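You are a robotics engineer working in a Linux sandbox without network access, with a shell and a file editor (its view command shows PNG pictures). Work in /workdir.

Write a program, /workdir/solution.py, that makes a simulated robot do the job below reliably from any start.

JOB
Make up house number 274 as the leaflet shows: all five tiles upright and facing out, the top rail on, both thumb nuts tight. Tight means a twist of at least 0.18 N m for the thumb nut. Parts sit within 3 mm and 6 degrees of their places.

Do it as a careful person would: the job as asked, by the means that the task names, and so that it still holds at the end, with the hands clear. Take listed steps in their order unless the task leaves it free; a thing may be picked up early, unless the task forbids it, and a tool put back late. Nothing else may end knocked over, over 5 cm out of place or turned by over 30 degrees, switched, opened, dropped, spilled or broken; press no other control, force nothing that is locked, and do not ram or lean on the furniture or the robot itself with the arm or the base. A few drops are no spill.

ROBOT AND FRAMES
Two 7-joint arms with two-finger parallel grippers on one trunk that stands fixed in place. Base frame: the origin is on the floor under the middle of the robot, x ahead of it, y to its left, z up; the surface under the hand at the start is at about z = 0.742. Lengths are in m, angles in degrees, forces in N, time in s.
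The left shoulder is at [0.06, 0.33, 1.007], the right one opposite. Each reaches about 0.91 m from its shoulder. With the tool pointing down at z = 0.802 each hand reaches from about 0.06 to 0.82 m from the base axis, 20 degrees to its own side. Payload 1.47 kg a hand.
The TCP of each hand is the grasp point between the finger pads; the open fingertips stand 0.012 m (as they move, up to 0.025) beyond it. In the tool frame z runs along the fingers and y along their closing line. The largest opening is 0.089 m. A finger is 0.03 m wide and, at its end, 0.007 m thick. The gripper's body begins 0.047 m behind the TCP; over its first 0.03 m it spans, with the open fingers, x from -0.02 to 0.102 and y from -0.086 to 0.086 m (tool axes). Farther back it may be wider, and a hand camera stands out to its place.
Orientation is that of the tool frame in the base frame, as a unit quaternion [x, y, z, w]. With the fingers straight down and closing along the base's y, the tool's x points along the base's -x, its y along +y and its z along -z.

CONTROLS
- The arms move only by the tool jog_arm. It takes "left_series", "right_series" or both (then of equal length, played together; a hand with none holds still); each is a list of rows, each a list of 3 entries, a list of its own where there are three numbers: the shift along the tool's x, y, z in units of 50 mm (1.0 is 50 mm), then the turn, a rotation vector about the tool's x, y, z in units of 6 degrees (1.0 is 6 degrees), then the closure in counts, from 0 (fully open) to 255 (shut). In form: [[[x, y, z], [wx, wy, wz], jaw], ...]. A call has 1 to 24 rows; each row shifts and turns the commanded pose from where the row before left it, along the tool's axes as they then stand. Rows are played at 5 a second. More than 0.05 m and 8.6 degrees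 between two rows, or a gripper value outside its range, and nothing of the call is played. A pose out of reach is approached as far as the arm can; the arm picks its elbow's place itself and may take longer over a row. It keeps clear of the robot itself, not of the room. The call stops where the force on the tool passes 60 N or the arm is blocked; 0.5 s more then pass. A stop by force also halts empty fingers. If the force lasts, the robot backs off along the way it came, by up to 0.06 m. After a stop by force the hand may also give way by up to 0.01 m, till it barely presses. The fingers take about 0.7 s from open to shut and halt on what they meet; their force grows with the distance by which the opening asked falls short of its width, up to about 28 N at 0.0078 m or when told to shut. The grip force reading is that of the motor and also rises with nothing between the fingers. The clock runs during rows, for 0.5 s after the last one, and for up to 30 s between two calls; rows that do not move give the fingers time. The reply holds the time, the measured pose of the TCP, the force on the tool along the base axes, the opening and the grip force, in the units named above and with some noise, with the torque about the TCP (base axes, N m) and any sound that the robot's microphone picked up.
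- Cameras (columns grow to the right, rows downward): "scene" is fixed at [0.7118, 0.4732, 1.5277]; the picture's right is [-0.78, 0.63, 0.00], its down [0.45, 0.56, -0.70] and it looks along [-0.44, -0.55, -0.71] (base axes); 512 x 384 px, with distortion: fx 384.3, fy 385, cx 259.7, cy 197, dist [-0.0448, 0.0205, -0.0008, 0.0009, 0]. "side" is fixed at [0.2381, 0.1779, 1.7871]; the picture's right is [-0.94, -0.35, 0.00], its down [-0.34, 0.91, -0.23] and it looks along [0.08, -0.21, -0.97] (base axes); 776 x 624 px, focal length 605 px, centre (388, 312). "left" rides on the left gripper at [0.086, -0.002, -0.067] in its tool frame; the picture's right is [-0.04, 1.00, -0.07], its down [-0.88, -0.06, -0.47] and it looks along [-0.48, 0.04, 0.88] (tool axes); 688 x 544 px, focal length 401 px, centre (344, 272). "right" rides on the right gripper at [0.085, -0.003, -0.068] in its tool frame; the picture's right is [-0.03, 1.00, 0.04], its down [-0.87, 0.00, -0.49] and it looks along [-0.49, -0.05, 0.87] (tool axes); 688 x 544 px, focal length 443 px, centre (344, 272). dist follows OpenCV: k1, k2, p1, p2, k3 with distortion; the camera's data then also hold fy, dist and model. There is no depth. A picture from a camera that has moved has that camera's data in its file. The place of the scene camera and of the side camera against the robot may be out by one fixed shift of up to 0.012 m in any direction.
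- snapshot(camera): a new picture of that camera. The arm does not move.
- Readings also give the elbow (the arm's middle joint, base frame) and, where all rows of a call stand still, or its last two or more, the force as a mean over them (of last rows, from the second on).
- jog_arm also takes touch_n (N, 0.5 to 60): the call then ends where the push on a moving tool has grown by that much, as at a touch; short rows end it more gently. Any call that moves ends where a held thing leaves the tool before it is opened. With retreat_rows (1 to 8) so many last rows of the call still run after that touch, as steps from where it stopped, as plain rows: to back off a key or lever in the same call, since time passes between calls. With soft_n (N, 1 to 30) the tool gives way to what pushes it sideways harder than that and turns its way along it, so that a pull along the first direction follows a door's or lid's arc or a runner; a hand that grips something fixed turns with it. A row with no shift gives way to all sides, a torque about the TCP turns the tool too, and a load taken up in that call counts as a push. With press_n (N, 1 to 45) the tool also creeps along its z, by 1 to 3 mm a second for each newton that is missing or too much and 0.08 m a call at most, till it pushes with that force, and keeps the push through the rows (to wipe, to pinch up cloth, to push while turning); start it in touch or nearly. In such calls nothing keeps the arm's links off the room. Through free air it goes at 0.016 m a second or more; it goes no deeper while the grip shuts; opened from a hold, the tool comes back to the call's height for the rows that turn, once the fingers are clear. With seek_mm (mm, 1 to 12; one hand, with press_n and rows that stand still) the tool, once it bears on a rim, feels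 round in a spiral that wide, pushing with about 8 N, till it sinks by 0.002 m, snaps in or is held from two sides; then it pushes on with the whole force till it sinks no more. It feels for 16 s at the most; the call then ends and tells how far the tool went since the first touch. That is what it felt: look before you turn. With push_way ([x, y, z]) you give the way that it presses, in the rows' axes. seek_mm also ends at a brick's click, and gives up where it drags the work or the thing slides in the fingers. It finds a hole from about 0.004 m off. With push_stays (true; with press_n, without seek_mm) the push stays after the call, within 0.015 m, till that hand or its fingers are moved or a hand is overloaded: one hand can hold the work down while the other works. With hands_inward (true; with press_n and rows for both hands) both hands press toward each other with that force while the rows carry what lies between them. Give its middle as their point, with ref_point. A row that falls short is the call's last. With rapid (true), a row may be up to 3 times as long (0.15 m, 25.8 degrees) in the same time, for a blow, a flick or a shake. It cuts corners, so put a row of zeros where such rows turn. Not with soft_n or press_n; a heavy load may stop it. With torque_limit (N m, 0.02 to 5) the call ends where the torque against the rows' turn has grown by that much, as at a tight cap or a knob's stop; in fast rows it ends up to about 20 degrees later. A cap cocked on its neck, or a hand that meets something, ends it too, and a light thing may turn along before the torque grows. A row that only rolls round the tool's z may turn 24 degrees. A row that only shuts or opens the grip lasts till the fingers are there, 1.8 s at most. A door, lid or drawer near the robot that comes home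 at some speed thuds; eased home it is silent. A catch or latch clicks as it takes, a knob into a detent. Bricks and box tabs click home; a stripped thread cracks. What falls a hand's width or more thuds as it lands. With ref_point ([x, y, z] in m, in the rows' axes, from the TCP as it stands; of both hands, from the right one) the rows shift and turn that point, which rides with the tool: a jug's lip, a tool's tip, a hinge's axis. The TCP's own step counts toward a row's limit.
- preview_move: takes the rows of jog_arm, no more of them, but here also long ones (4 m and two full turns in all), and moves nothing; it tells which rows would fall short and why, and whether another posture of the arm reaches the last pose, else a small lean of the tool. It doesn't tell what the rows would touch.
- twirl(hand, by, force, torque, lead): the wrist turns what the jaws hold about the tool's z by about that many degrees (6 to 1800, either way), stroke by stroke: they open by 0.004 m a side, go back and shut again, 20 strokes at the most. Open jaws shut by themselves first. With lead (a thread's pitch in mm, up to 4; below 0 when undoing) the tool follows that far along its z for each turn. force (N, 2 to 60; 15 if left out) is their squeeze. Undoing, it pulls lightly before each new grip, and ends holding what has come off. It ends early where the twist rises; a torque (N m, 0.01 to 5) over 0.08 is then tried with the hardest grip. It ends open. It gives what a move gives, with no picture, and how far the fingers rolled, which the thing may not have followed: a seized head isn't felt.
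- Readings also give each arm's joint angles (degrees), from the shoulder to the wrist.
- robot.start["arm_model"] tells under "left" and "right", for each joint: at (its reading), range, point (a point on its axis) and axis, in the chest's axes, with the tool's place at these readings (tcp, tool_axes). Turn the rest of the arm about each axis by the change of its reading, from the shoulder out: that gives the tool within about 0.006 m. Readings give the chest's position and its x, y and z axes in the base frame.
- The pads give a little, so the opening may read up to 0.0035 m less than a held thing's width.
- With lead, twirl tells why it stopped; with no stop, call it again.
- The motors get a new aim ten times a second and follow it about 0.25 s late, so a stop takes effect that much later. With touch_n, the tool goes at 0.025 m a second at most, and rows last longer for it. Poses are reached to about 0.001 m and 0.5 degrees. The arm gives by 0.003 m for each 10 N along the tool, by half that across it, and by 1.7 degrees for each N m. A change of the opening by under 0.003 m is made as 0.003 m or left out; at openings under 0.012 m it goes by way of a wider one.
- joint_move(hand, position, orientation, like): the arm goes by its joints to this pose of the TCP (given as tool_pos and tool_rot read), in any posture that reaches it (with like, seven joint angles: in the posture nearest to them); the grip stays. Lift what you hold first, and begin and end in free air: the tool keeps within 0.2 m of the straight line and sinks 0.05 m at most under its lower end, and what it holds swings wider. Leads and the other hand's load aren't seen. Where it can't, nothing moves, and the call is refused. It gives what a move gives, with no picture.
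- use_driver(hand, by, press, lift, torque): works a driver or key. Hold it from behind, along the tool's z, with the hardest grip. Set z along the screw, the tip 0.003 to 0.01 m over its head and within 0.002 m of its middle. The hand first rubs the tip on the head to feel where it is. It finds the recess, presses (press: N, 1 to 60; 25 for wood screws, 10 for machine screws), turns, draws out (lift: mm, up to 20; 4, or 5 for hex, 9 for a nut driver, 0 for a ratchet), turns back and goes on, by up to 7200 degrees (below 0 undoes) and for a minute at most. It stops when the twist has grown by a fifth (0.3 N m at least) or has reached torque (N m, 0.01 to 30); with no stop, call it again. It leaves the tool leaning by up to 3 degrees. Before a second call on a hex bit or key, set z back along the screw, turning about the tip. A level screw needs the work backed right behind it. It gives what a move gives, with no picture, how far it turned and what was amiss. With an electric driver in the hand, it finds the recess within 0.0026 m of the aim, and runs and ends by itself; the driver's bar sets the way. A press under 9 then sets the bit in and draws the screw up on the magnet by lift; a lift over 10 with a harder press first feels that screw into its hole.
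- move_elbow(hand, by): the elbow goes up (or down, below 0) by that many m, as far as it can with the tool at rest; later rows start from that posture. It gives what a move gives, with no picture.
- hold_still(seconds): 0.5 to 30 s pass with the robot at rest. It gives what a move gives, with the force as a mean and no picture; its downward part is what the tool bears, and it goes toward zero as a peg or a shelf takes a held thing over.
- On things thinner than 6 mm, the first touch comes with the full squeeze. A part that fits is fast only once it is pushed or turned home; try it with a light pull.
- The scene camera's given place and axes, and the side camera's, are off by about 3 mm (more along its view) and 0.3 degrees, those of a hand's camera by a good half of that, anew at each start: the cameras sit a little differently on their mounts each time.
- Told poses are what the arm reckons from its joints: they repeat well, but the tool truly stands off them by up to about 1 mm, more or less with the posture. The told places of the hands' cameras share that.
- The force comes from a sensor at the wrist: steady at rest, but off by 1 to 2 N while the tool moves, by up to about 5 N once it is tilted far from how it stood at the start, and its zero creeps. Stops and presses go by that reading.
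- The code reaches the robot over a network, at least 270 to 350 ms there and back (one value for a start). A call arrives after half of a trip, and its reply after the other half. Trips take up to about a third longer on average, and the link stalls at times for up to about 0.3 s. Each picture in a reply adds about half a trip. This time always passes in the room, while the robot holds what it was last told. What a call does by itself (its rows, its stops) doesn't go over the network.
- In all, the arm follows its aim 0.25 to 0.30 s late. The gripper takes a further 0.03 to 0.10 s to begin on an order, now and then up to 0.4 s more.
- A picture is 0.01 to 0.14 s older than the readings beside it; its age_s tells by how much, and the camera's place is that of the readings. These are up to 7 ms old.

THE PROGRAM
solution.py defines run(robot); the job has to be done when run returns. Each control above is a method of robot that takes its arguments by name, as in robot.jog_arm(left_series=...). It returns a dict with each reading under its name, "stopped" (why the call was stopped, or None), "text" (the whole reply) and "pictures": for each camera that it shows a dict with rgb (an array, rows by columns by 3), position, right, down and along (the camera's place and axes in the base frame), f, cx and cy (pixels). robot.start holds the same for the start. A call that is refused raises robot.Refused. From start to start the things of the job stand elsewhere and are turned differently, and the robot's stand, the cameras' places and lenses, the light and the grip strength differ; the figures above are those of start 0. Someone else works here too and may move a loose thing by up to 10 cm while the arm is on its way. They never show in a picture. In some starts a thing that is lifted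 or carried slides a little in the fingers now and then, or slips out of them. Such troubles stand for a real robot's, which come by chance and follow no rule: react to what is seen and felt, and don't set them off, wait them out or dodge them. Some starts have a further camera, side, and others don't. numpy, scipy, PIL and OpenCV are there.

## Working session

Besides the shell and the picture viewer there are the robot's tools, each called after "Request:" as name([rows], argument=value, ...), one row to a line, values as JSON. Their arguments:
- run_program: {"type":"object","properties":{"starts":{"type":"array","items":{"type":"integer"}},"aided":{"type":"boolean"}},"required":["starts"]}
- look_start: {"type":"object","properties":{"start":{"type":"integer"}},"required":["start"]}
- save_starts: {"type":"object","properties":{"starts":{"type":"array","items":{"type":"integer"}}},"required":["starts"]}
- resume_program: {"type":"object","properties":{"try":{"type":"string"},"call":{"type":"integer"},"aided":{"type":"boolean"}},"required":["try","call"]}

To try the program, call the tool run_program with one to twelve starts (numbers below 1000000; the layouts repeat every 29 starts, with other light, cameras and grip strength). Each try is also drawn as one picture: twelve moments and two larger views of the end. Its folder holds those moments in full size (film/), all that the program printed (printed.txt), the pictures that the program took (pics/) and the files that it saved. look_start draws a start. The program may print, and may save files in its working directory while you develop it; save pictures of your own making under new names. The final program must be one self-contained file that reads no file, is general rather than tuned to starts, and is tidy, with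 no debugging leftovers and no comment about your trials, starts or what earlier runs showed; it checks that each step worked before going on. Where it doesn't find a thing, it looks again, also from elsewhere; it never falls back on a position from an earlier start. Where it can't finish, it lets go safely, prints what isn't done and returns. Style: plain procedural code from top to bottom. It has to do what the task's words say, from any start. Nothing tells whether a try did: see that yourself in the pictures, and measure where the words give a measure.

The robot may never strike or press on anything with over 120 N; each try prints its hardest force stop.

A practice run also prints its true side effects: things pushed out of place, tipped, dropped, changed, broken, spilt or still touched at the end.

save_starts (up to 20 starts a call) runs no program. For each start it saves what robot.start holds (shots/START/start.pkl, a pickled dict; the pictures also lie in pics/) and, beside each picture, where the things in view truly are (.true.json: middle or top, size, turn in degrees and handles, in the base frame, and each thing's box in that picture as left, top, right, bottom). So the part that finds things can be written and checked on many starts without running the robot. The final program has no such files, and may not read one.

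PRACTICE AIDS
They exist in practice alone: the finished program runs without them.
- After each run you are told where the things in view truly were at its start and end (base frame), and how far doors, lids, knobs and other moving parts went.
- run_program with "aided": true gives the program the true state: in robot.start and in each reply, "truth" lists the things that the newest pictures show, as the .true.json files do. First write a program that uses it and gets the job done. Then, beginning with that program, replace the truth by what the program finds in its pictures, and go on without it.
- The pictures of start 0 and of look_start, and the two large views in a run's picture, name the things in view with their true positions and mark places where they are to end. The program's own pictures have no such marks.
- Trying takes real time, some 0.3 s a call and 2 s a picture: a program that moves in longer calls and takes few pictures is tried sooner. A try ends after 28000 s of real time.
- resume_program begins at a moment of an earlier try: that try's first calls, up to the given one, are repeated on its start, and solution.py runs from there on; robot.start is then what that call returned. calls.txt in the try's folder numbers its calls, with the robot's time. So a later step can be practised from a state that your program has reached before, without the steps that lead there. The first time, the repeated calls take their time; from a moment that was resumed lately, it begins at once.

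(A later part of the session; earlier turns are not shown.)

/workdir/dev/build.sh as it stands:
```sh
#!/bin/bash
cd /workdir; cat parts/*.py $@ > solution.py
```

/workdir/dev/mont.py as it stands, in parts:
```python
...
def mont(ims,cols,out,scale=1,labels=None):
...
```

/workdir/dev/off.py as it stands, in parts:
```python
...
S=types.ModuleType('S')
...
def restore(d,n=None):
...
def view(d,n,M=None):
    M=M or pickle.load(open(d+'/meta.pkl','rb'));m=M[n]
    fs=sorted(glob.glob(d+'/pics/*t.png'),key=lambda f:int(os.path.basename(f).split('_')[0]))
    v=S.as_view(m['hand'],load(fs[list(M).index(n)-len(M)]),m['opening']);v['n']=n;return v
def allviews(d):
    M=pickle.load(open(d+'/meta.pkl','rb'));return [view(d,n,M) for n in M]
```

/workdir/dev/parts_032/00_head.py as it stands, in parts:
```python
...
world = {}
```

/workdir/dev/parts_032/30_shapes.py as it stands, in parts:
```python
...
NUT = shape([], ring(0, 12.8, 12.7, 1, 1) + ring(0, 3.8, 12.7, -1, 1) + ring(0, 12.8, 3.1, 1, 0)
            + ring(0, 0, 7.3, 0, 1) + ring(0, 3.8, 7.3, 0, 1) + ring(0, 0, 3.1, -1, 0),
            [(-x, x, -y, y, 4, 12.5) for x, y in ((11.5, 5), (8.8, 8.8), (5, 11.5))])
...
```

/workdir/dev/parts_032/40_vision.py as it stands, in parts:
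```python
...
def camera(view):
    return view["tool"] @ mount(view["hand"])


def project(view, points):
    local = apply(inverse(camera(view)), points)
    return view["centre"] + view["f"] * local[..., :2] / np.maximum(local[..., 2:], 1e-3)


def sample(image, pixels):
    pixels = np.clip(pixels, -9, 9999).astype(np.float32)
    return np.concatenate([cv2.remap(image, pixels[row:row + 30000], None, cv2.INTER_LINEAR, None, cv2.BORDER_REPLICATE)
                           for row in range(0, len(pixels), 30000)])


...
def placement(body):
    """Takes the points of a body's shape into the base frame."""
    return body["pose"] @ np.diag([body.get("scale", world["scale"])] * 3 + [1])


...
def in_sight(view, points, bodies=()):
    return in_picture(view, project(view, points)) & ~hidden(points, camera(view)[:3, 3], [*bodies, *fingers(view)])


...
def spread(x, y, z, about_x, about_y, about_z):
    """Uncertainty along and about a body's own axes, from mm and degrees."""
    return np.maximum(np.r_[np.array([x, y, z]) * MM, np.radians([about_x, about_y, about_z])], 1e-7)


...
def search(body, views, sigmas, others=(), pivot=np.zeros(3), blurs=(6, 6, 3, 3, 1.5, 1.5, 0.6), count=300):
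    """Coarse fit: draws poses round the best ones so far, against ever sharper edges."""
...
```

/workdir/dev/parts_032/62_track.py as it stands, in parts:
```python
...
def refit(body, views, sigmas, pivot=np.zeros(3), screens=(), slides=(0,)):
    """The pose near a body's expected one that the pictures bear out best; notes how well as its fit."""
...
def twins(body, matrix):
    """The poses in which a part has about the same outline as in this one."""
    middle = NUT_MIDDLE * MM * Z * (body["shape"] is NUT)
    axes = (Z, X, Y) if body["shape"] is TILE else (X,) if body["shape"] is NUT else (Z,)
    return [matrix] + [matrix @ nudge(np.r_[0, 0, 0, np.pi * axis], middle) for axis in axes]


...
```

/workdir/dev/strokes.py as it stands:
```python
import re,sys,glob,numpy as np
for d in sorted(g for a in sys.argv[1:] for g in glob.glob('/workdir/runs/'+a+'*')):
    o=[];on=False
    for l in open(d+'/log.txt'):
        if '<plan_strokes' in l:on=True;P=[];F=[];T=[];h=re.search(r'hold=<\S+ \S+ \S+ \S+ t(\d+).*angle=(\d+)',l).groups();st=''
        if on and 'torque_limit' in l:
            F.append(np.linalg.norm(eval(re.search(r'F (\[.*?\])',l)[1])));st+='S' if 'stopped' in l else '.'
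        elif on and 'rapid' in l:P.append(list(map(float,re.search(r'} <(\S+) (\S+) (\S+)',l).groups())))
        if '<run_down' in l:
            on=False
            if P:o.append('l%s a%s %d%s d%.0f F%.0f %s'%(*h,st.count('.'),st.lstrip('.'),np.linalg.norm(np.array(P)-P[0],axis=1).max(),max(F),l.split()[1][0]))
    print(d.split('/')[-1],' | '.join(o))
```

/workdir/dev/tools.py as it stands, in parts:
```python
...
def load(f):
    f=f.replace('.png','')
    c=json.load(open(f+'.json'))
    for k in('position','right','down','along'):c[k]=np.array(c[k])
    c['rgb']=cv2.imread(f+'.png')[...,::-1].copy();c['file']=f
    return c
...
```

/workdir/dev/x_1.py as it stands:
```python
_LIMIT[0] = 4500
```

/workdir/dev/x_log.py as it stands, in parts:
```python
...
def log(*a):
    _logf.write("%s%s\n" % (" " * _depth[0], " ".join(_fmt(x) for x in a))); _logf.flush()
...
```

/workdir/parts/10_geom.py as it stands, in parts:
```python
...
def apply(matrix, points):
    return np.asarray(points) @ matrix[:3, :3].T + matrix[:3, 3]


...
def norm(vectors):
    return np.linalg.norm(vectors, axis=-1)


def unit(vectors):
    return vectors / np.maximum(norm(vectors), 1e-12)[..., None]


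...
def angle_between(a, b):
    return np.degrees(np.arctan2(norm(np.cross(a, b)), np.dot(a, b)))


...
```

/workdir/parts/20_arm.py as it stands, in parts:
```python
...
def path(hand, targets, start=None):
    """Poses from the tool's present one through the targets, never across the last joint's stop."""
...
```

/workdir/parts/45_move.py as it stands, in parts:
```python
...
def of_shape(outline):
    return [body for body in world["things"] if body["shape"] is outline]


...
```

View /workdir/runs/032_start364/film.png

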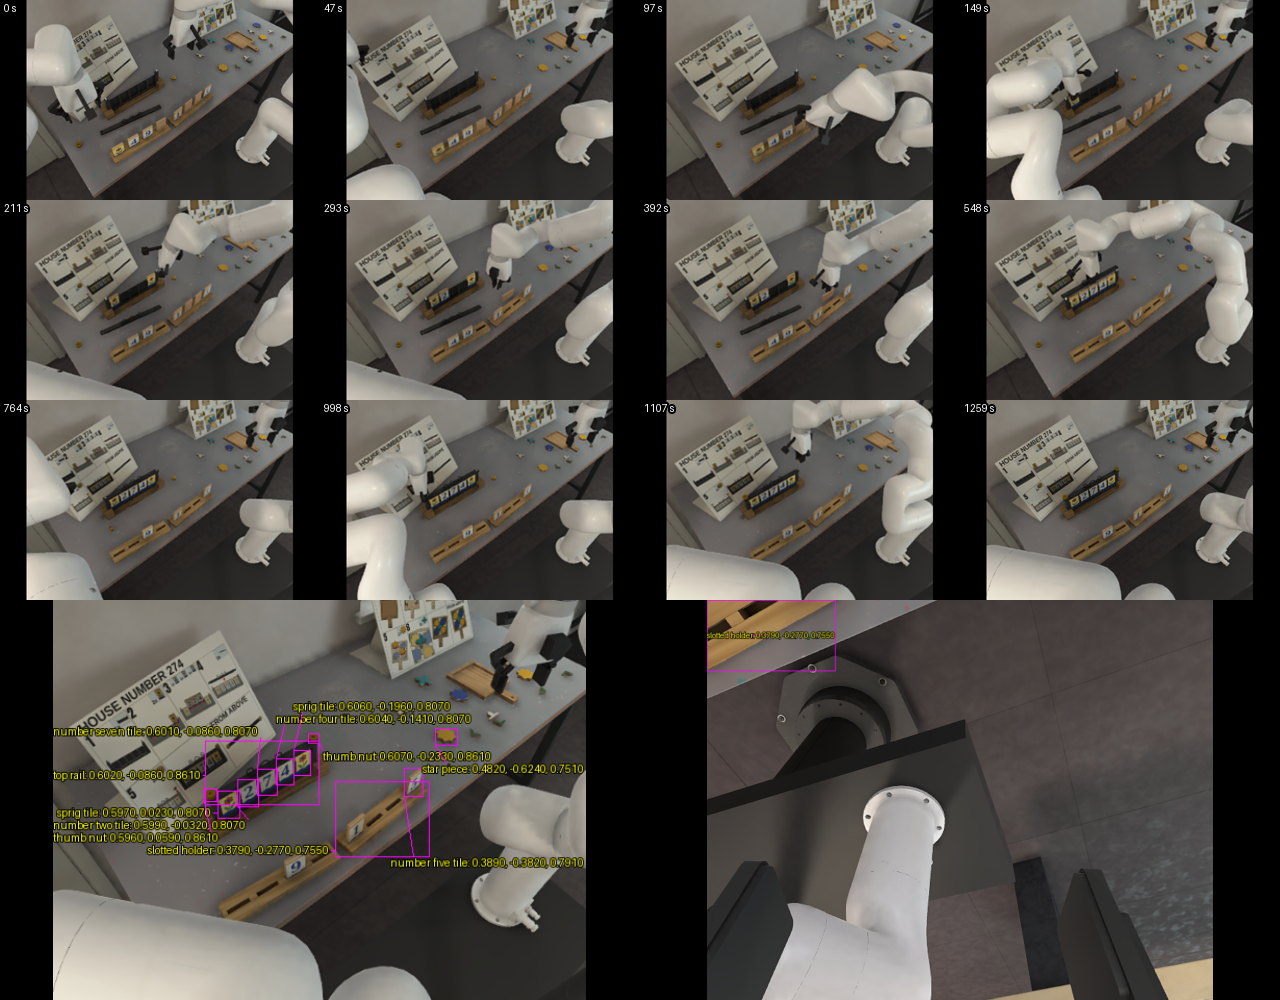

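```bash
cd /workdir && cat > dev/t27.py <<'E'
"nut twins at inspect"
from off import *
import re
for d in sorted(sum([glob.glob('runs/'+a+'*') for a in sys.argv[1:]],[])):
    M=pickle.load(open(d+'/meta.pkl','rb'));sn=[]
    for l in open(d+'/log.txt'):
        m=re.search(r'#(\d+) snapshot',l)
        if m:sn.append(int(m[1]))
        if '>inspect NUT' in l:p=np.array(list(map(float,re.search(r'NUT<(\S+) (\S+) (\S+) y',l).groups())))/1000
        if '<inspect' in l and 'NUT' in l:
            restore(d,sn[-1]);V=[view(d,k,M) for k in sn[-2:]];b=min(S.of_shape(S.NUT),key=lambda b:np.linalg.norm(b['pose'][:3,3]-p));o=[]
            for st in S.twins(b,b['pose']):
                b['pose']=st;m=S.refit(b,V,S.spread(2,2,2,3,3,3));o.append('t%.0f z%.1f f%.2f'%(S.angle_between(m[:3,2],S.Z),(m[2,3]-S.world['table'])*1000,b['fit']))
            print(d[5:],sn[-1],o)
E
python3 dev/t27.py 032; grep -h "<likeliest_place" runs/032*/log.txt | sed -E 's/.*<likeliest_place ([A-Za-z]+)[^ ]*( [^f]*fit([0-9.]+))?.*/\1 \3/' | sort | tr '\n' ';'
```

```text
032_start355 204 ['t0 z0.2 f0.84', 't179 z18.1 f0.57']
032_start364 271 ['t0 z-4.2 f0.68', 't179 z12.4 f0.78']
032_start364 315 ['t91 z12.0 f0.78', 't90 z12.0 f0.64']
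032_start364 357 ['t0 z0.2 f0.83', 't179 z16.2 f0.62']
032_start370 356 ['t0 z126.6 f0.84', 't179 z144.3 f0.53']
032_start373 356 ['t0 z120.5 f0.85', 't179 z137.7 f0.61']
HOLDER 0.71;HOLDER 0.73;HOLDER 0.74;HOLDER 0.74;HOLDER 0.77;HOLDER 0.78;HOLDER 0.78;HOLDER 0.78;HOLDER 0.79;HOLDER 0.80;HOLDER 0.82;HOLDER 0.83;HOLDER 0.85;HOLDER 0.88;NUT 0.69;NUT 0.69;NUT 0.74;NUT 0.76;NUT 0.76;NUT 0.78;NUT 0.78;NUT 0.79;NUT 0.80;NUT 0.85;NUT 0.87;NUT 0.88;RAIL 0.82;TILE 0.75;
```

```bash
cd /workdir && cat > /tmp/v.py <<'E'
import sys; sys.path.insert(0,'/workdir/dev')
from off import *
ims=[]
for d in sorted(glob.glob('runs/029*')+glob.glob('runs/032*')):
    restore(d);b=S.of_shape(S.EASEL)[0]
    g=np.stack(np.meshgrid(np.arange(-210,210,1.1),0,np.arange(297,0,-1.1)),-1)[0].transpose(1,0,2)/1000
    P=S.apply(S.placement(b),g);best=None
    for v in allviews(d):
        q=S.in_sight(v,P[::20,::20].reshape(-1,3)).mean()*np.sqrt(abs(S.unit(P[135,190]-S.camera(v)[:3,3])@b['pose'][:3,1]))
        if best is None or q>best[0]:best=(q,v)
    v=best[1];ims.append(S.sample(v['rgb'],S.project(v,P))[...,::-1].copy())
mont(ims,4,'pics/m.png',1)
E
python3 /tmp/v.py && echo ok
```

```text
ok
```

View /workdir/pics/m.png

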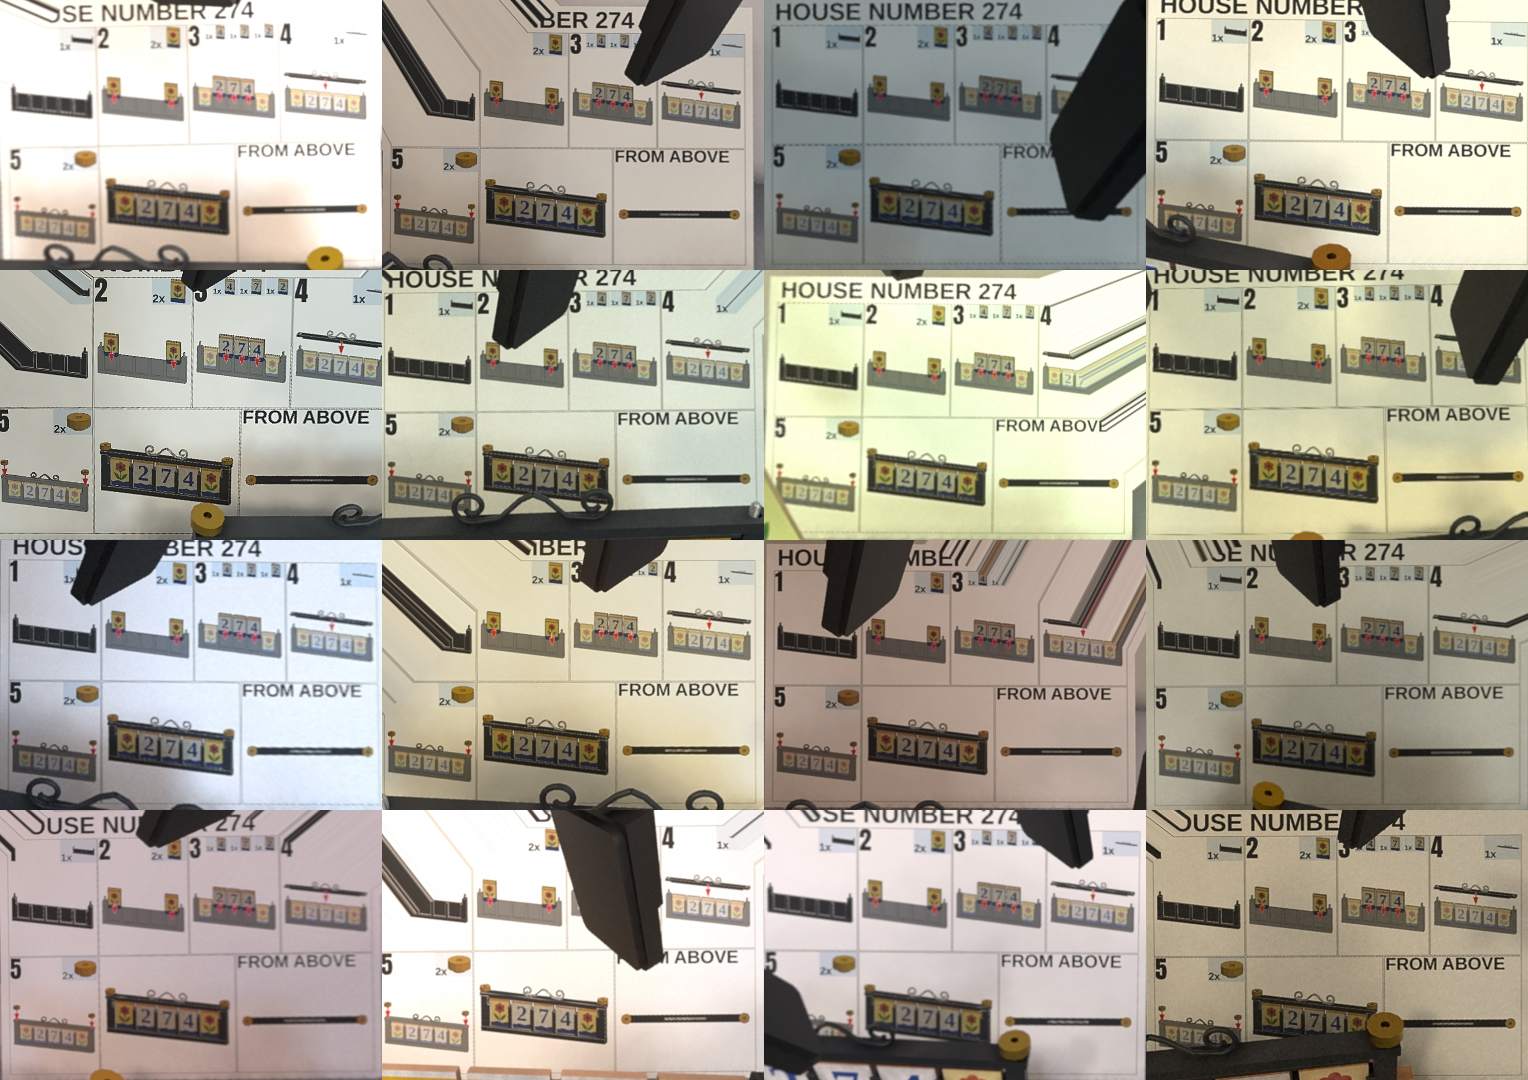

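```bash
cd /workdir; (timeout 550 python3 dev/mock2.py 1 & timeout 550 python3 dev/mock2.py 4; wait); bash dev/build.sh dev/x_log.py dev/x_1.py; grep -c while solution.py
```

```text
Done: the five tiles and the rail are in place, and both nuts are tight.
{'set_tile': 5, 'is_home': 8, 'set_rail': 1, 'set_nut': 2, 'run_down': 2, 'clear_away': 1}
Done: the five tiles and the rail are in place, and both nuts are tight.
{'set_tile': 7, 'is_home': 8, 'show': 3, 'set_rail': 1, 'set_aside': 1, 'set_on_table': 1, 'set_nut': 3, 'run_down': 2, 'clear_away': 1}
0
```

Request:
run_program(starts=[407,408,411,418,420,421,423,424,425,427,433,434])

```text
start 407: the program ran to its end; ended at 947 s after 393 calls; force stops 0; side effects: none; picture: runs/033_start407/film.png
truly, at the start (base frame, m): sprig tile middle [0.389, -0.178, 0.778], turned 105.0 degrees; number two tile middle [0.339, 0.231, 0.778], turned -85.0 degrees; number seven tile middle [0.41, -0.246, 0.778], turned -73.0 degrees; number four tile middle [0.346, 0.16, 0.778], turned -85.0 degrees; sprig tile middle [0.36, 0.019, 0.778], turned 97.0 degrees; top rail middle [0.493, -0.095, 0.75], turned -88.0 degrees; thumb nut middle [0.631, 0.137, 0.738], turned -25.0 degrees; thumb nut middle [0.681, -0.127, 0.738], turned 161.0 degrees; number five tile middle [0.43, -0.314, 0.778], turned -73.0 degrees; slotted holder middle [0.4, -0.212, 0.742], turned -73.0 degrees; number one tile middle [0.369, -0.109, 0.778], turned -73.0 degrees; number nine tile middle [0.353, 0.09, 0.778], turned -85.0 degrees; slotted holder middle [0.35, 0.125, 0.742], turned -85.0 degrees; sign frame middle [0.594, -0.028, 0.798], turned -85.0 degrees; star piece middle [0.521, -0.557, 0.738], turned -108.0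 degrees
truly, at the end (base frame, m): sprig tile middle [0.583, 0.081, 0.795], turned -85.0 degrees; number two tile middle [0.588, 0.027, 0.795], turned -85.0 degrees; number seven tile middle [0.593, -0.029, 0.795], turned -85.0 degrees; number four tile middle [0.599, -0.084, 0.795], turned -85.0 degrees; sprig tile middle [0.604, -0.139, 0.795], turned -85.0 degrees; top rail middle [0.593, -0.029, 0.849], turned -85.0 degrees; thumb nut middle [0.58, 0.119, 0.849], turned 178.0 degrees; thumb nut middle [0.607, -0.176, 0.849], turned 27.0 degrees; number five tile middle [0.43, -0.314, 0.778], turned -73.0 degrees
Done: the five tiles and the rail are in place, and both nuts are tight.

start 408: the program ran to its end; ended at 953 s after 392 calls; force stops 0; side effects: none; picture: runs/033_start408/film.png
truly, at the start (base frame, m): sprig tile middle [0.515, -0.2, 0.788], turned -69.0 degrees; number two tile middle [0.468, -0.073, 0.788], turned -69.0 degrees; number seven tile middle [0.639, -0.328, 0.788], turned 141.0 degrees; number four tile middle [0.444, -0.01, 0.788], turned 111.0 degrees; sprig tile middle [0.691, -0.371, 0.788], turned 141.0 degrees; top rail middle [0.611, -0.051, 0.761], turned 130.0 degrees; thumb nut middle [0.438, 0.063, 0.75], turned -86.0 degrees; thumb nut middle [0.762, -0.302, 0.75], turned -70.0 degrees; number nine tile middle [0.492, -0.136, 0.788], turned -69.0 degrees; slotted holder middle [0.48, -0.105, 0.754], turned -69.0 degrees; number one tile middle [0.587, -0.285, 0.788], turned -39.0 degrees; slotted holder middle [0.665, -0.349, 0.754], turned -39.0 degrees
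truly, at the end (base frame, m): sprig tile middle [0.661, -0.023, 0.804], turned -51.0 degrees; number two tile middle [0.694, -0.064, 0.804], turned -51.0 degrees; number seven tile middle [0.727, -0.105, 0.804], turned -51.0 degrees; number four tile middle [0.76, -0.145, 0.804], turned -51.0 degrees; sprig tile middle [0.793, -0.186, 0.804], turned -51.0 degrees; top rail middle [0.726, -0.106, 0.856], turned 129.0 degrees; thumb nut middle [0.638, 0.004, 0.856], turned -95.0 degrees; thumb nut middle [0.816, -0.215, 0.856], turned 156.0 degrees; door lever middle [0.679, 0.643, 1.024], turned to -0.0 degrees (shut 0.0, open 40.0)
truly, parts that move: door lever turns from 0 (shut) to 40 (open) degrees: -0 at the start, -0 to -0 on the way, -0 at the end
Done: the five tiles and the rail are in place, and both nuts are tight.

start 411: the program ran to its end; ended at 793 s after 322 calls; force stops 0; side effects: none; picture: runs/033_start411/film.png
truly, at the start (base frame, m): sprig tile middle [0.348, -0.111, 0.797], turned 96.0 degrees; number two tile middle [0.359, -0.541, 0.797], turned -87.0 degrees; number seven tile middle [0.364, -0.258, 0.797], turned -85.0 degrees; number four tile middle [0.34, -0.037, 0.797], turned 96.0 degrees; sprig tile middle [0.362, -0.615, 0.797], turned 93.0 degrees; top rail middle [0.458, -0.407, 0.767], turned -106.0 degrees; thumb nut middle [0.542, -0.068, 0.755], turned -8.0 degrees; thumb nut middle [0.461, -0.744, 0.755], turned 77.0 degrees; number one tile middle [0.356, -0.467, 0.797], turned -87.0 degrees; number nine tile middle [0.356, -0.185, 0.797], turned -84.0 degrees; number five tile middle [0.366, -0.689, 0.797], turned -87.0 degrees; slotted holder middle [0.361, -0.578, 0.759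], turned -87.0 degrees; slotted holder middle [0.352, -0.148, 0.759], turned -84.0 degrees; sign frame middle [0.553, -0.357, 0.817], turned -88.0 degrees
truly, at the end (base frame, m): sprig tile middle [0.55, -0.241, 0.814], turned -88.0 degrees; number two tile middle [0.552, -0.298, 0.814], turned -88.0 degrees; number seven tile middle [0.553, -0.356, 0.814], turned -88.0 degrees; number four tile middle [0.554, -0.413, 0.814], turned -88.0 degrees; sprig tile middle [0.555, -0.472, 0.814], turned -88.0 degrees; top rail middle [0.553, -0.357, 0.871], turned -88.0 degrees; thumb nut middle [0.548, -0.202, 0.871], turned 151.0 degrees; thumb nut middle [0.557, -0.511, 0.871], turned 19.0 degrees; number one tile middle [0.356, -0.467, 0.797], turned -87.0 degrees; slotted holder middle [0.361, -0.578, 0.759], turned -87.0 degrees; number five tile middle [0.366, -0.689, 0.797], turned -87.0 degrees; sign frame middle [0.553, -0.357, 0.817], turned -88.0 degrees; number nine tile middle [0.356, -0.185, 0.797], turned -84.0 degrees
truly, parts that move: door lever turns from 0 (shut) to 40 (open) degrees: -0 at the start, -0 to -0 on the way, -0 at the end; door turns from 0 (shut) to 100 (open) degrees: 0 at the start, 0 to 0 on the way, 0 at the end
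Done: the five tiles and the rail are in place, and both nuts are tight.

start 418: the program ran to its end; ended at 902 s after 363 calls; force stops 0; side effects: none; picture: runs/033_start418/film.png
truly, at the start (base frame, m): sprig tile middle [0.381, 0.027, 0.792], turned -47.0 degrees; number two tile middle [0.429, -0.027, 0.792], turned -47.0 degrees; number seven tile middle [0.527, -0.133, 0.792], turned 134.0 degrees; number four tile middle [0.658, -0.33, 0.792], turned -54.0 degrees; sprig tile middle [0.616, -0.271, 0.792], turned 126.0 degrees; top rail middle [0.622, -0.037, 0.764], turned -52.0 degrees; thumb nut middle [0.419, -0.135, 0.752], turned -67.0 degrees; thumb nut middle [0.86, -0.346, 0.752], turned 100.0 degrees; number nine tile middle [0.478, -0.08, 0.792], turned -47.0 degrees; slotted holder middle [0.454, -0.053, 0.756], turned -47.0 degrees; sign frame middle [0.692, -0.035, 0.812], turned -49.0 degrees; number one tile middle [0.573, -0.213, 0.792], turned -54.0 degrees; leaflet middle [0.832, 0.024, 0.88], turned -47.0 degrees; slotted holder middle [0.637, -0.301, 0.756], turned -54.0 degrees
truly, at the end (base frame, m): sprig tile middle [0.618, 0.051, 0.809], turned -49.0 degrees; number two tile middle [0.656, 0.008, 0.809], turned -49.0 degrees; number seven tile middle [0.691, -0.034, 0.809], turned -49.0 degrees; number four tile middle [0.728, -0.077, 0.809], turned -49.0 degrees; sprig tile middle [0.765, -0.118, 0.809], turned -49.0 degrees; top rail middle [0.692, -0.036, 0.865], turned -49.0 degrees; thumb nut middle [0.593, 0.079, 0.865], turned -117.0 degrees; thumb nut middle [0.791, -0.148, 0.865], turned -10.0 degrees; door lever middle [0.617, 0.712, 1.026], turned to -0.0 degrees (shut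 0.0, open 40.0)
truly, parts that move: door lever turns from 0 (shut) to 40 (open) degrees: -0 at the start, -0 to -0 on the way, -0 at the end
Done: the five tiles and the rail are in place, and both nuts are tight.

start 420: the program ran to its end; ended at 883 s after 367 calls; force stops 0; side effects: none; picture: runs/033_start420/film.png
truly, at the start (base frame, m): sprig tile middle [0.292, -0.204, 0.775], turned 88.0 degrees; number two tile middle [0.288, -0.339, 0.775], turned 88.0 degrees; number seven tile middle [0.277, -0.539, 0.775], turned 79.0 degrees; number four tile middle [0.264, -0.606, 0.775], turned 79.0 degrees; sprig tile middle [0.294, -0.136, 0.775], turned 88.0 degrees; top rail middle [0.439, -0.347, 0.748], turned -104.0 degrees; thumb nut middle [0.348, -0.378, 0.737], turned -177.0 degrees; thumb nut middle [0.56, -0.599, 0.737], turned -179.0 degrees; sign frame middle [0.504, -0.408, 0.793], turned -95.0 degrees; number one tile middle [0.289, -0.473, 0.775], turned -101.0 degrees; slotted holder middle [0.27, -0.573, 0.741], turned -101.0 degrees; number five tile middle [0.251, -0.672, 0.775], turned -101.0 degrees; leaflet middle [0.673, -0.287, 0.864], turned -95.0 degrees; number nine tile middle [0.29, -0.271, 0.775], turned -92.0 degrees; slotted holder middle [0.291, -0.238, 0.741], turned -92.0 degrees
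truly, at the end (base frame, m): sprig tile middle [0.495, -0.513, 0.791], turned -95.0 degrees; number two tile middle [0.508, -0.355, 0.791], turned -95.0 degrees; number seven tile middle [0.504, -0.408, 0.791], turned -95.0 degrees; number four tile middle [0.5, -0.461, 0.791], turned -95.0 degrees; sprig tile middle [0.512, -0.304, 0.791], turned -95.0 degrees; top rail middle [0.504, -0.407, 0.842], turned -95.0 degrees; thumb nut middle [0.515, -0.268, 0.842], turned -3.0 degrees; thumb nut middle [0.493, -0.548, 0.842], turned 31.0 degrees; number one tile middle [0.289, -0.473, 0.775], turned -101.0 degrees; slotted holder middle [0.269, -0.572, 0.741], turned -101.0 degrees; number five tile middle [0.251, -0.672, 0.775], turned -101.0 degrees; number nine tile middle [0.29, -0.271, 0.775], turned -92.0 degrees; sign frame middle [0.504, -0.408, 0.793], turned -95.0 degrees; slotted holder middle [0.291, -0.238, 0.741], turned -92.0 degrees
truly, parts that move: door turns from 0 (shut) to 100 (open) degrees: 0 at the start, 0 to 0 on the way, 0 at the end
Done: the five tiles and the rail are in place, and both nuts are tight.

start 421: the program ran to its end; ended at 1475 s after 556 calls; force stops 0; side effects: sign rail was dropped, not set down; picture: runs/033_start421/film.png
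truly, at the start (base frame, m): sprig tile middle [0.412, 0.038, 0.778], turned 143.0 degrees; number two tile middle [0.524, -0.045, 0.778], turned 143.0 degrees; number seven tile middle [0.696, -0.2, 0.778], turned 138.0 degrees; number four tile middle [0.356, 0.08, 0.778], turned 143.0 degrees; sprig tile middle [0.644, -0.153, 0.778], turned 138.0 degrees; top rail middle [0.604, 0.066, 0.75], turned -52.0 degrees; thumb nut middle [0.473, 0.162, 0.739], turned 28.0 degrees; thumb nut middle [0.875, -0.092, 0.739], turned 160.0 degrees; number nine tile middle [0.468, -0.003, 0.778], turned -37.0 degrees; number five tile middle [0.747, -0.247, 0.778], turned -42.0 degrees; number one tile middle [0.593, -0.106, 0.778], turned -42.0 degrees; slotted holder middle [0.67, -0.177, 0.742], turned -42.0 degrees; slotted holder middle [0.44, 0.017, 0.742], turned -37.0 degrees; sign frame middle [0.704, 0.071, 0.797], turned -45.0 degrees; leaflet middle [0.824, 0.258, 0.871], turned -32.0 degrees
truly, at the end (base frame, m): sprig tile middle [0.626, 0.147, 0.794], turned -45.0 degrees; number two tile middle [0.665, 0.109, 0.794], turned -45.0 degrees; number seven tile middle [0.703, 0.071, 0.794], turned -45.0 degrees; number four tile middle [0.741, 0.033, 0.794], turned -45.0 degrees; sprig tile middle [0.78, -0.006, 0.794], turned -45.0 degrees; top rail middle [0.625, 0.082, 0.745], turned -52.0 degrees; thumb nut middle [0.6, 0.173, 0.848], turned -124.0 degrees; thumb nut middle [0.807, -0.032, 0.848], turned 105.0 degrees
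Done: the five tiles and the rail are in place, and both nuts are tight.

start 423: the program ran to its end; ended at 1239 s after 520 calls; force stops 0; side effects: none; picture: runs/033_start423/film.png
truly, at the start (base frame, m): sprig tile middle [0.346, 0.134, 0.784], turned 137.0 degrees; number two tile middle [0.594, -0.191, 0.784], turned 123.0 degrees; number seven tile middle [0.452, 0.034, 0.784], turned 138.0 degrees; number four tile middle [0.293, 0.183, 0.784], turned 137.0 degrees; sprig tile middle [0.634, -0.252, 0.784], turned 124.0 degrees; top rail middle [0.622, 0.01, 0.755], turned -59.0 degrees; thumb nut middle [0.485, 0.169, 0.743], turned 48.0 degrees; thumb nut middle [0.729, -0.188, 0.743], turned 67.0 degrees; number nine tile middle [0.399, 0.084, 0.784], turned -43.0 degrees; slotted holder middle [0.373, 0.109, 0.747], turned -43.0 degrees; sign frame middle [0.68, 0.062, 0.804], turned -52.0 degrees
truly, at the end (base frame, m): sprig tile middle [0.61, 0.151, 0.801], turned -52.0 degrees; number two tile middle [0.645, 0.106, 0.801], turned -52.0 degrees; number seven tile middle [0.681, 0.062, 0.801], turned -52.0 degrees; number four tile middle [0.716, 0.018, 0.801], turned -52.0 degrees; sprig tile middle [0.751, -0.026, 0.801], turned -52.0 degrees; top rail middle [0.68, 0.062, 0.857], turned -52.0 degrees; thumb nut middle [0.587, 0.181, 0.857], turned -76.0 degrees; thumb nut middle [0.774, -0.056, 0.857], turned 121.0 degrees
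Done: the five tiles and the rail are in place, and both nuts are tight.

start 424: the program ran to its end; ended at 973 s after 370 calls; force stops 0; side effects: none; picture: runs/033_start424/film.png
truly, at the start (base frame, m): sprig tile middle [0.541, -0.14, 0.788], turned 96.0 degrees; number two tile middle [0.511, 0.256, 0.788], turned 91.0 degrees; number seven tile middle [0.512, 0.183, 0.788], turned 91.0 degrees; number four tile middle [0.515, 0.036, 0.788], turned 91.0 degrees; sprig tile middle [0.55, -0.213, 0.788], turned 96.0 degrees; top rail middle [0.626, -0.207, 0.759], turned -84.0 degrees; thumb nut middle [0.596, 0.178, 0.746], turned -57.0 degrees; thumb nut middle [0.761, -0.301, 0.746], turned -20.0 degrees; number one tile middle [0.533, -0.067, 0.788], turned -84.0 degrees; slotted holder middle [0.545, -0.176, 0.75], turned -84.0 degrees; number five tile middle [0.558, -0.285, 0.788], turned -84.0 degrees; number nine tile middle [0.513, 0.109, 0.788], turned -89.0 degrees; slotted holder middle [0.513, 0.146, 0.75], turned -89.0 degrees; sign frame middle [0.742, -0.019, 0.808], turned -87.0 degrees
truly, at the end (base frame, m): sprig tile middle [0.748, -0.134, 0.805], turned -87.0 degrees; number two tile middle [0.74, 0.037, 0.805], turned -87.0 degrees; number seven tile middle [0.742, -0.021, 0.805], turned -87.0 degrees; number four tile middle [0.745, -0.077, 0.805], turned -87.0 degrees; sprig tile middle [0.736, 0.094, 0.805], turned -87.0 degrees; top rail middle [0.742, -0.019, 0.861], turned -87.0 degrees; thumb nut middle [0.735, 0.133, 0.861], turned 153.0 degrees; thumb nut middle [0.749, -0.172, 0.861], turned -82.0 degrees; corner piece middle [0.514, -0.571, 0.746], turned -120.0 degrees
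Done: the five tiles and the rail are in place, and both nuts are tight.

start 425: the program ran to its end; ended at 1080 s after 439 calls; force stops 0; side effects: none; picture: runs/033_start425/film.png
truly, at the start (base frame, m): sprig tile middle [0.573, -0.141, 0.779], turned 95.0 degrees; number two tile middle [0.618, 0.225, 0.779], turned -98.0 degrees; number seven tile middle [0.598, 0.087, 0.779], turned -97.0 degrees; number four tile middle [0.627, 0.294, 0.779], turned 82.0 degrees; sprig tile middle [0.579, -0.21, 0.779], turned 96.0 degrees; top rail middle [0.677, 0.001, 0.751], turned -101.0 degrees; thumb nut middle [0.753, 0.171, 0.74], turned -6.0 degrees; thumb nut middle [0.701, -0.185, 0.74], turned 57.0 degrees; number one tile middle [0.566, -0.072, 0.779], turned -84.0 degrees; number five tile middle [0.586, -0.28, 0.779], turned -84.0 degrees; slotted holder middle [0.576, -0.176, 0.743], turned -84.0 degrees; number nine tile middle [0.608, 0.156, 0.779], turned -98.0 degrees; slotted holder middle [0.613, 0.191, 0.743], turned -98.0 degrees
truly, at the end (base frame, m): sprig tile middle [0.809, 0.117, 0.795], turned -97.0 degrees; number two tile middle [0.803, 0.063, 0.795], turned -97.0 degrees; number seven tile middle [0.797, 0.009, 0.795], turned -97.0 degrees; number four tile middle [0.79, -0.044, 0.795], turned -97.0 degrees; sprig tile middle [0.784, -0.098, 0.795], turned -97.0 degrees; top rail middle [0.797, 0.01, 0.849], turned -97.0 degrees; thumb nut middle [0.813, 0.153, 0.849], turned -123.0 degrees; thumb nut middle [0.779, -0.135, 0.849], turned 9.0 degrees
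Done: the five tiles and the rail are in place, and both nuts are tight.

start 427: the program ran to its end; ended at 2368 s after 1044 calls; force stops 0; side effects: none; picture: runs/033_start427/film.png
truly, at the start (base frame, m): sprig tile middle [0.428, 0.072, 0.787], turned 144.0 degrees; number two tile middle [0.728, -0.225, 0.787], turned -39.0 degrees; number seven tile middle [0.368, 0.116, 0.787], turned 145.0 degrees; number four tile middle [0.671, -0.178, 0.787], turned 140.0 degrees; sprig tile middle [0.547, -0.016, 0.787], turned 145.0 degrees; top rail middle [0.58, 0.09, 0.758], turned -36.0 degrees; thumb nut middle [0.567, 0.398, 0.746], turned 50.0 degrees; thumb nut middle [0.751, -0.056, 0.746], turned -120.0 degrees; door lever middle [0.606, 0.837, 1.02], turned to -0.0 degrees (shut 0.0, open 40.0)
truly, at the end (base frame, m): sprig tile middle [0.64, 0.178, 0.805], turned -46.0 degrees; number two tile middle [0.681, 0.137, 0.805], turned -46.0 degrees; number seven tile middle [0.721, 0.096, 0.805], turned -46.0 degrees; number four tile middle [0.76, 0.055, 0.805], turned -46.0 degrees; sprig tile middle [0.8, 0.012, 0.805], turned -46.0 degrees; top rail middle [0.721, 0.096, 0.861], turned -46.0 degrees; thumb nut middle [0.613, 0.207, 0.861], turned -151.0 degrees; thumb nut middle [0.827, -0.015, 0.861], turned 178.0 degrees
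truly, parts that move: door lever turns from 0 (shut) to 40 (open) degrees: -0 at the start, -0 to -0 on the way, -0 at the end
Done: the five tiles and the rail are in place, and both nuts are tight.

start 433: the program ran to its end; ended at 1031 s after 403 calls; force stops 0; side effects: none; picture: runs/033_start433/film.png
truly, at the start (base frame, m): sprig tile middle [0.564, 0.194, 0.783], turned 100.0 degrees; number two tile middle [0.551, 0.263, 0.783], turned -80.0 degrees; number seven tile middle [0.532, -0.341, 0.783], turned 89.0 degrees; number four tile middle [0.534, -0.271, 0.783], turned 88.0 degrees; sprig tile middle [0.589, 0.057, 0.783], turned 102.0 degrees; top rail middle [0.68, 0.111, 0.755], turned 90.0 degrees; thumb nut middle [0.62, 0.274, 0.744], turned -64.0 degrees; thumb nut middle [0.6, -0.183, 0.744], turned 3.0 degrees; number one tile middle [0.535, -0.201, 0.783], turned -91.0 degrees; number nine tile middle [0.576, 0.125, 0.783], turned -80.0 degrees; slotted holder middle [0.57, 0.16, 0.748], turned -80.0 degrees; slotted holder middle [0.533, -0.306, 0.748], turned -91.0 degrees; number five tile middle [0.531, -0.411, 0.783], turned -91.0 degrees; sign frame middle [0.753, -0.041, 0.802], turned -89.0 degrees
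truly, at the end (base frame, m): sprig tile middle [0.752, 0.068, 0.8], turned -89.0 degrees; number two tile middle [0.752, 0.014, 0.8], turned -89.0 degrees; number seven tile middle [0.753, -0.041, 0.8], turned -89.0 degrees; number four tile middle [0.753, -0.097, 0.8], turned -89.0 degrees; sprig tile middle [0.755, -0.15, 0.8], turned -89.0 degrees; top rail middle [0.752, -0.042, 0.853], turned 91.0 degrees; thumb nut middle [0.751, 0.104, 0.853], turned 15.0 degrees; thumb nut middle [0.755, -0.187, 0.853], turned 35.0 degrees; number five tile middle [0.531, -0.411, 0.783], turned -91.0 degrees
Done: the five tiles and the rail are in place, and both nuts are tight.

start 434: the program ran to its end; ended at 1207 s after 497 calls; force stops 0; side effects: none; picture: runs/033_start434/film.png
truly, at the start (base frame, m): sprig tile middle [0.672, 0.222, 0.783], turned 84.0 degrees; number two tile middle [0.564, -0.27, 0.783], turned -94.0 degrees; number seven tile middle [0.65, 0.005, 0.783], turned 85.0 degrees; number four tile middle [0.665, 0.149, 0.783], turned 84.0 degrees; sprig tile middle [0.567, -0.197, 0.783], turned -92.0 degrees; top rail middle [0.713, -0.048, 0.754], turned -99.0 degrees; thumb nut middle [0.534, 0.193, 0.742], turned -124.0 degrees; thumb nut middle [0.699, -0.295, 0.742], turned -156.0 degrees; number one tile middle [0.57, -0.125, 0.783], turned -92.0 degrees; number nine tile middle [0.658, 0.077, 0.783], turned -96.0 degrees; slotted holder middle [0.566, -0.234, 0.746], turned -92.0 degrees; slotted holder middle [0.661, 0.113, 0.746], turned -96.0 degrees; number five tile middle [0.562, -0.343, 0.783], turned -92.0 degrees
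truly, at the end (base frame, m): sprig tile middle [0.802, -0.153, 0.8], turned -93.0 degrees; number two tile middle [0.812, 0.016, 0.8], turned -93.0 degrees; number seven tile middle [0.808, -0.04, 0.8], turned -93.0 degrees; number four tile middle [0.805, -0.097, 0.8], turned -93.0 degrees; sprig tile middle [0.815, 0.073, 0.8], turned -93.0 degrees; top rail middle [0.809, -0.04, 0.856], turned -93.0 degrees; thumb nut middle [0.817, 0.11, 0.856], turned -34.0 degrees; thumb nut middle [0.799, -0.192, 0.856], turned 112.0 degrees
Done: the five tiles and the rail are in place, and both nuts are tight.
```

```bash
cd /workdir && rm -rf dev/parts_033 && cp -r parts dev/parts_033
python3 dev/strokes.py 033; dev/h.sh 033_start421 033_start427 | cut -c1-230
```

```text
033_start407 l0 a180 12S d1 F3 0 | l0 a180 12S d1 F3 0
033_start408 l0 a180 10S d1 F2 0 | l40 a120 15S d3 F5 0
033_start411 l0 a180 10S d1 F6 0 | l0 a180 10S d2 F3 0
033_start418 l0 a180 10S d1 F3 0 | l40 a120 15S d3 F5 0
033_start420 l0 a180 12S d1 F2 0 | l0 a180 12S d1 F4 0
033_start421 l0 a180 13S d1 F4 0 | l50 a90 28S d2 F6 0
033_start423 l0 a180 11S d3 F5 0 | l40 a90 24S d3 F5 0 | l40 a90 0S d0 F1 0
033_start424 l20 a120 18S d4 F3 0 | l30 a120 18S d2 F4 0
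033_start425 l40 a90 25S d4 F4 0 | l40 a120 18S d4 F4 0
033_start427 l0 a180 12S d2 F4 0 | l50 a60 38S d5 F4 0
033_start433 l30 a120 19S d2 F5 0 | l30 a120 19S d2 F4 0
033_start434 l40 a90 25S d3 F4 0 | l40 a120 19S d3 F4 0
== 033_start421
#29 TILEsprig l y180 l10- w8 s43 s9 homeT(.78)
#51 TILEsprig r y0 l0 w8 via s1 s-0
#73 TILEsprig l y0 l30 w8 s44 s8 homeT(.74)
#99 TILE2 l y180 l10- w8 s55 s8 homeT(.82)
#124 TILE7 r y180 l10 w8 via s2 s1
#144 TILE7 l y0 l10 w8 s54 s8 homeT(.73)
#167 TILE4 l y-90 l40- w48 s44 s24 homeT(.79)
#198 RAIL l y0 l15 w19 [#212 ng left the tool; the commanded pose is now the measured one] deliverF#212(.81) deliverF#212(.81) FIND#235(.81)
#235 RAIL l y0 l15 w19 takeF#243(.80) FIND#266(.80) homeF(.46) FIND#297(.46)
#297 NUT l y0 l0 w24 s11 s9 homeT(.82)
#380 NUT r y0 l50 w24 s6 s11 s10 SHOW#424(.61) s11 s8 homeT(.76)
== 033_start427
#31 TILEsprig l y180 l10- w8 s58 s46 s8 homeT(.55)
#60 TILEsprig r y0 l0 w8 via s2 s1
#81 TILEsprig l y0 l30 w8 s47 s8 homeT(.68)
#108 TILE2 r y90 l30 w51 s46 s28 homeT(.74)
#134 TILE7 l y180 l20- w8 s47 s8 homeT(.58)
#155 TILE4 r y180 l0- w8 via s3 s0
#176 TILE4 l y0 l30 w8 s47 s8 homeT(.60)
#204 RAIL l y0 l15 w21 s6 SHOW#229(.49) s7 SHOW#241(.49) s7 SHOW#253(.53) s8 deliverF#263(.60) s1
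#270 RAIL l y0 l15 w21 s8 SHOW#294(.58) s8 SHOW#307(.62) s8 SHOW#320(.59) s8 deliverF#329(.73) s0
#336 RAIL l y0 l15 w21 s8 SHOW#359(.43) s7 SHOW#372(.61) s7 SHOW#385(.70) s8 deliverF#395(.85) s-0
#402 RAIL l y0 l15 w21 s9 SHOW#426(.72) s9 SHOW#438(.74) s9 SHOW#451(.70) s10 deliverF#461(.68) s1
#468 RAIL l y0 l15 w21 s8 SHOW#488(.49) s8 SHOW#500(.64) s8 SHOW#512(.65) s7 deliverF#520(.69) s1
#527 RAIL l y0 l30 w21 s9 SHOW#550(.74) s9 SHOW#564(.73) s9 SHOW#577(.75) s9 deliverF#587(.81) s-0
#594 RAIL l y0 l30 w21 s8 SHOW#618(.51) s7 SHOW#631(.70) s7 SHOW#645(.67) s7 deliverF#653(.78) s-0
#660 RAIL l y0 l30 w21 s11 SHOW#685(.77) s10 SHOW#699(.79) s10 SHOW#712(.80) s18 s18 s11 deliverF#733(.70) s0
#740 RAIL l y1 l30 w21 s18 s18 s11 SHOW#777(.85) s7 homeT(.43)
#789 NUT l y0 l0 w26 s10 s6 homeT(.80)
#881 NUT r y0 l50 w26 s9 s8 homeT(.86)
```

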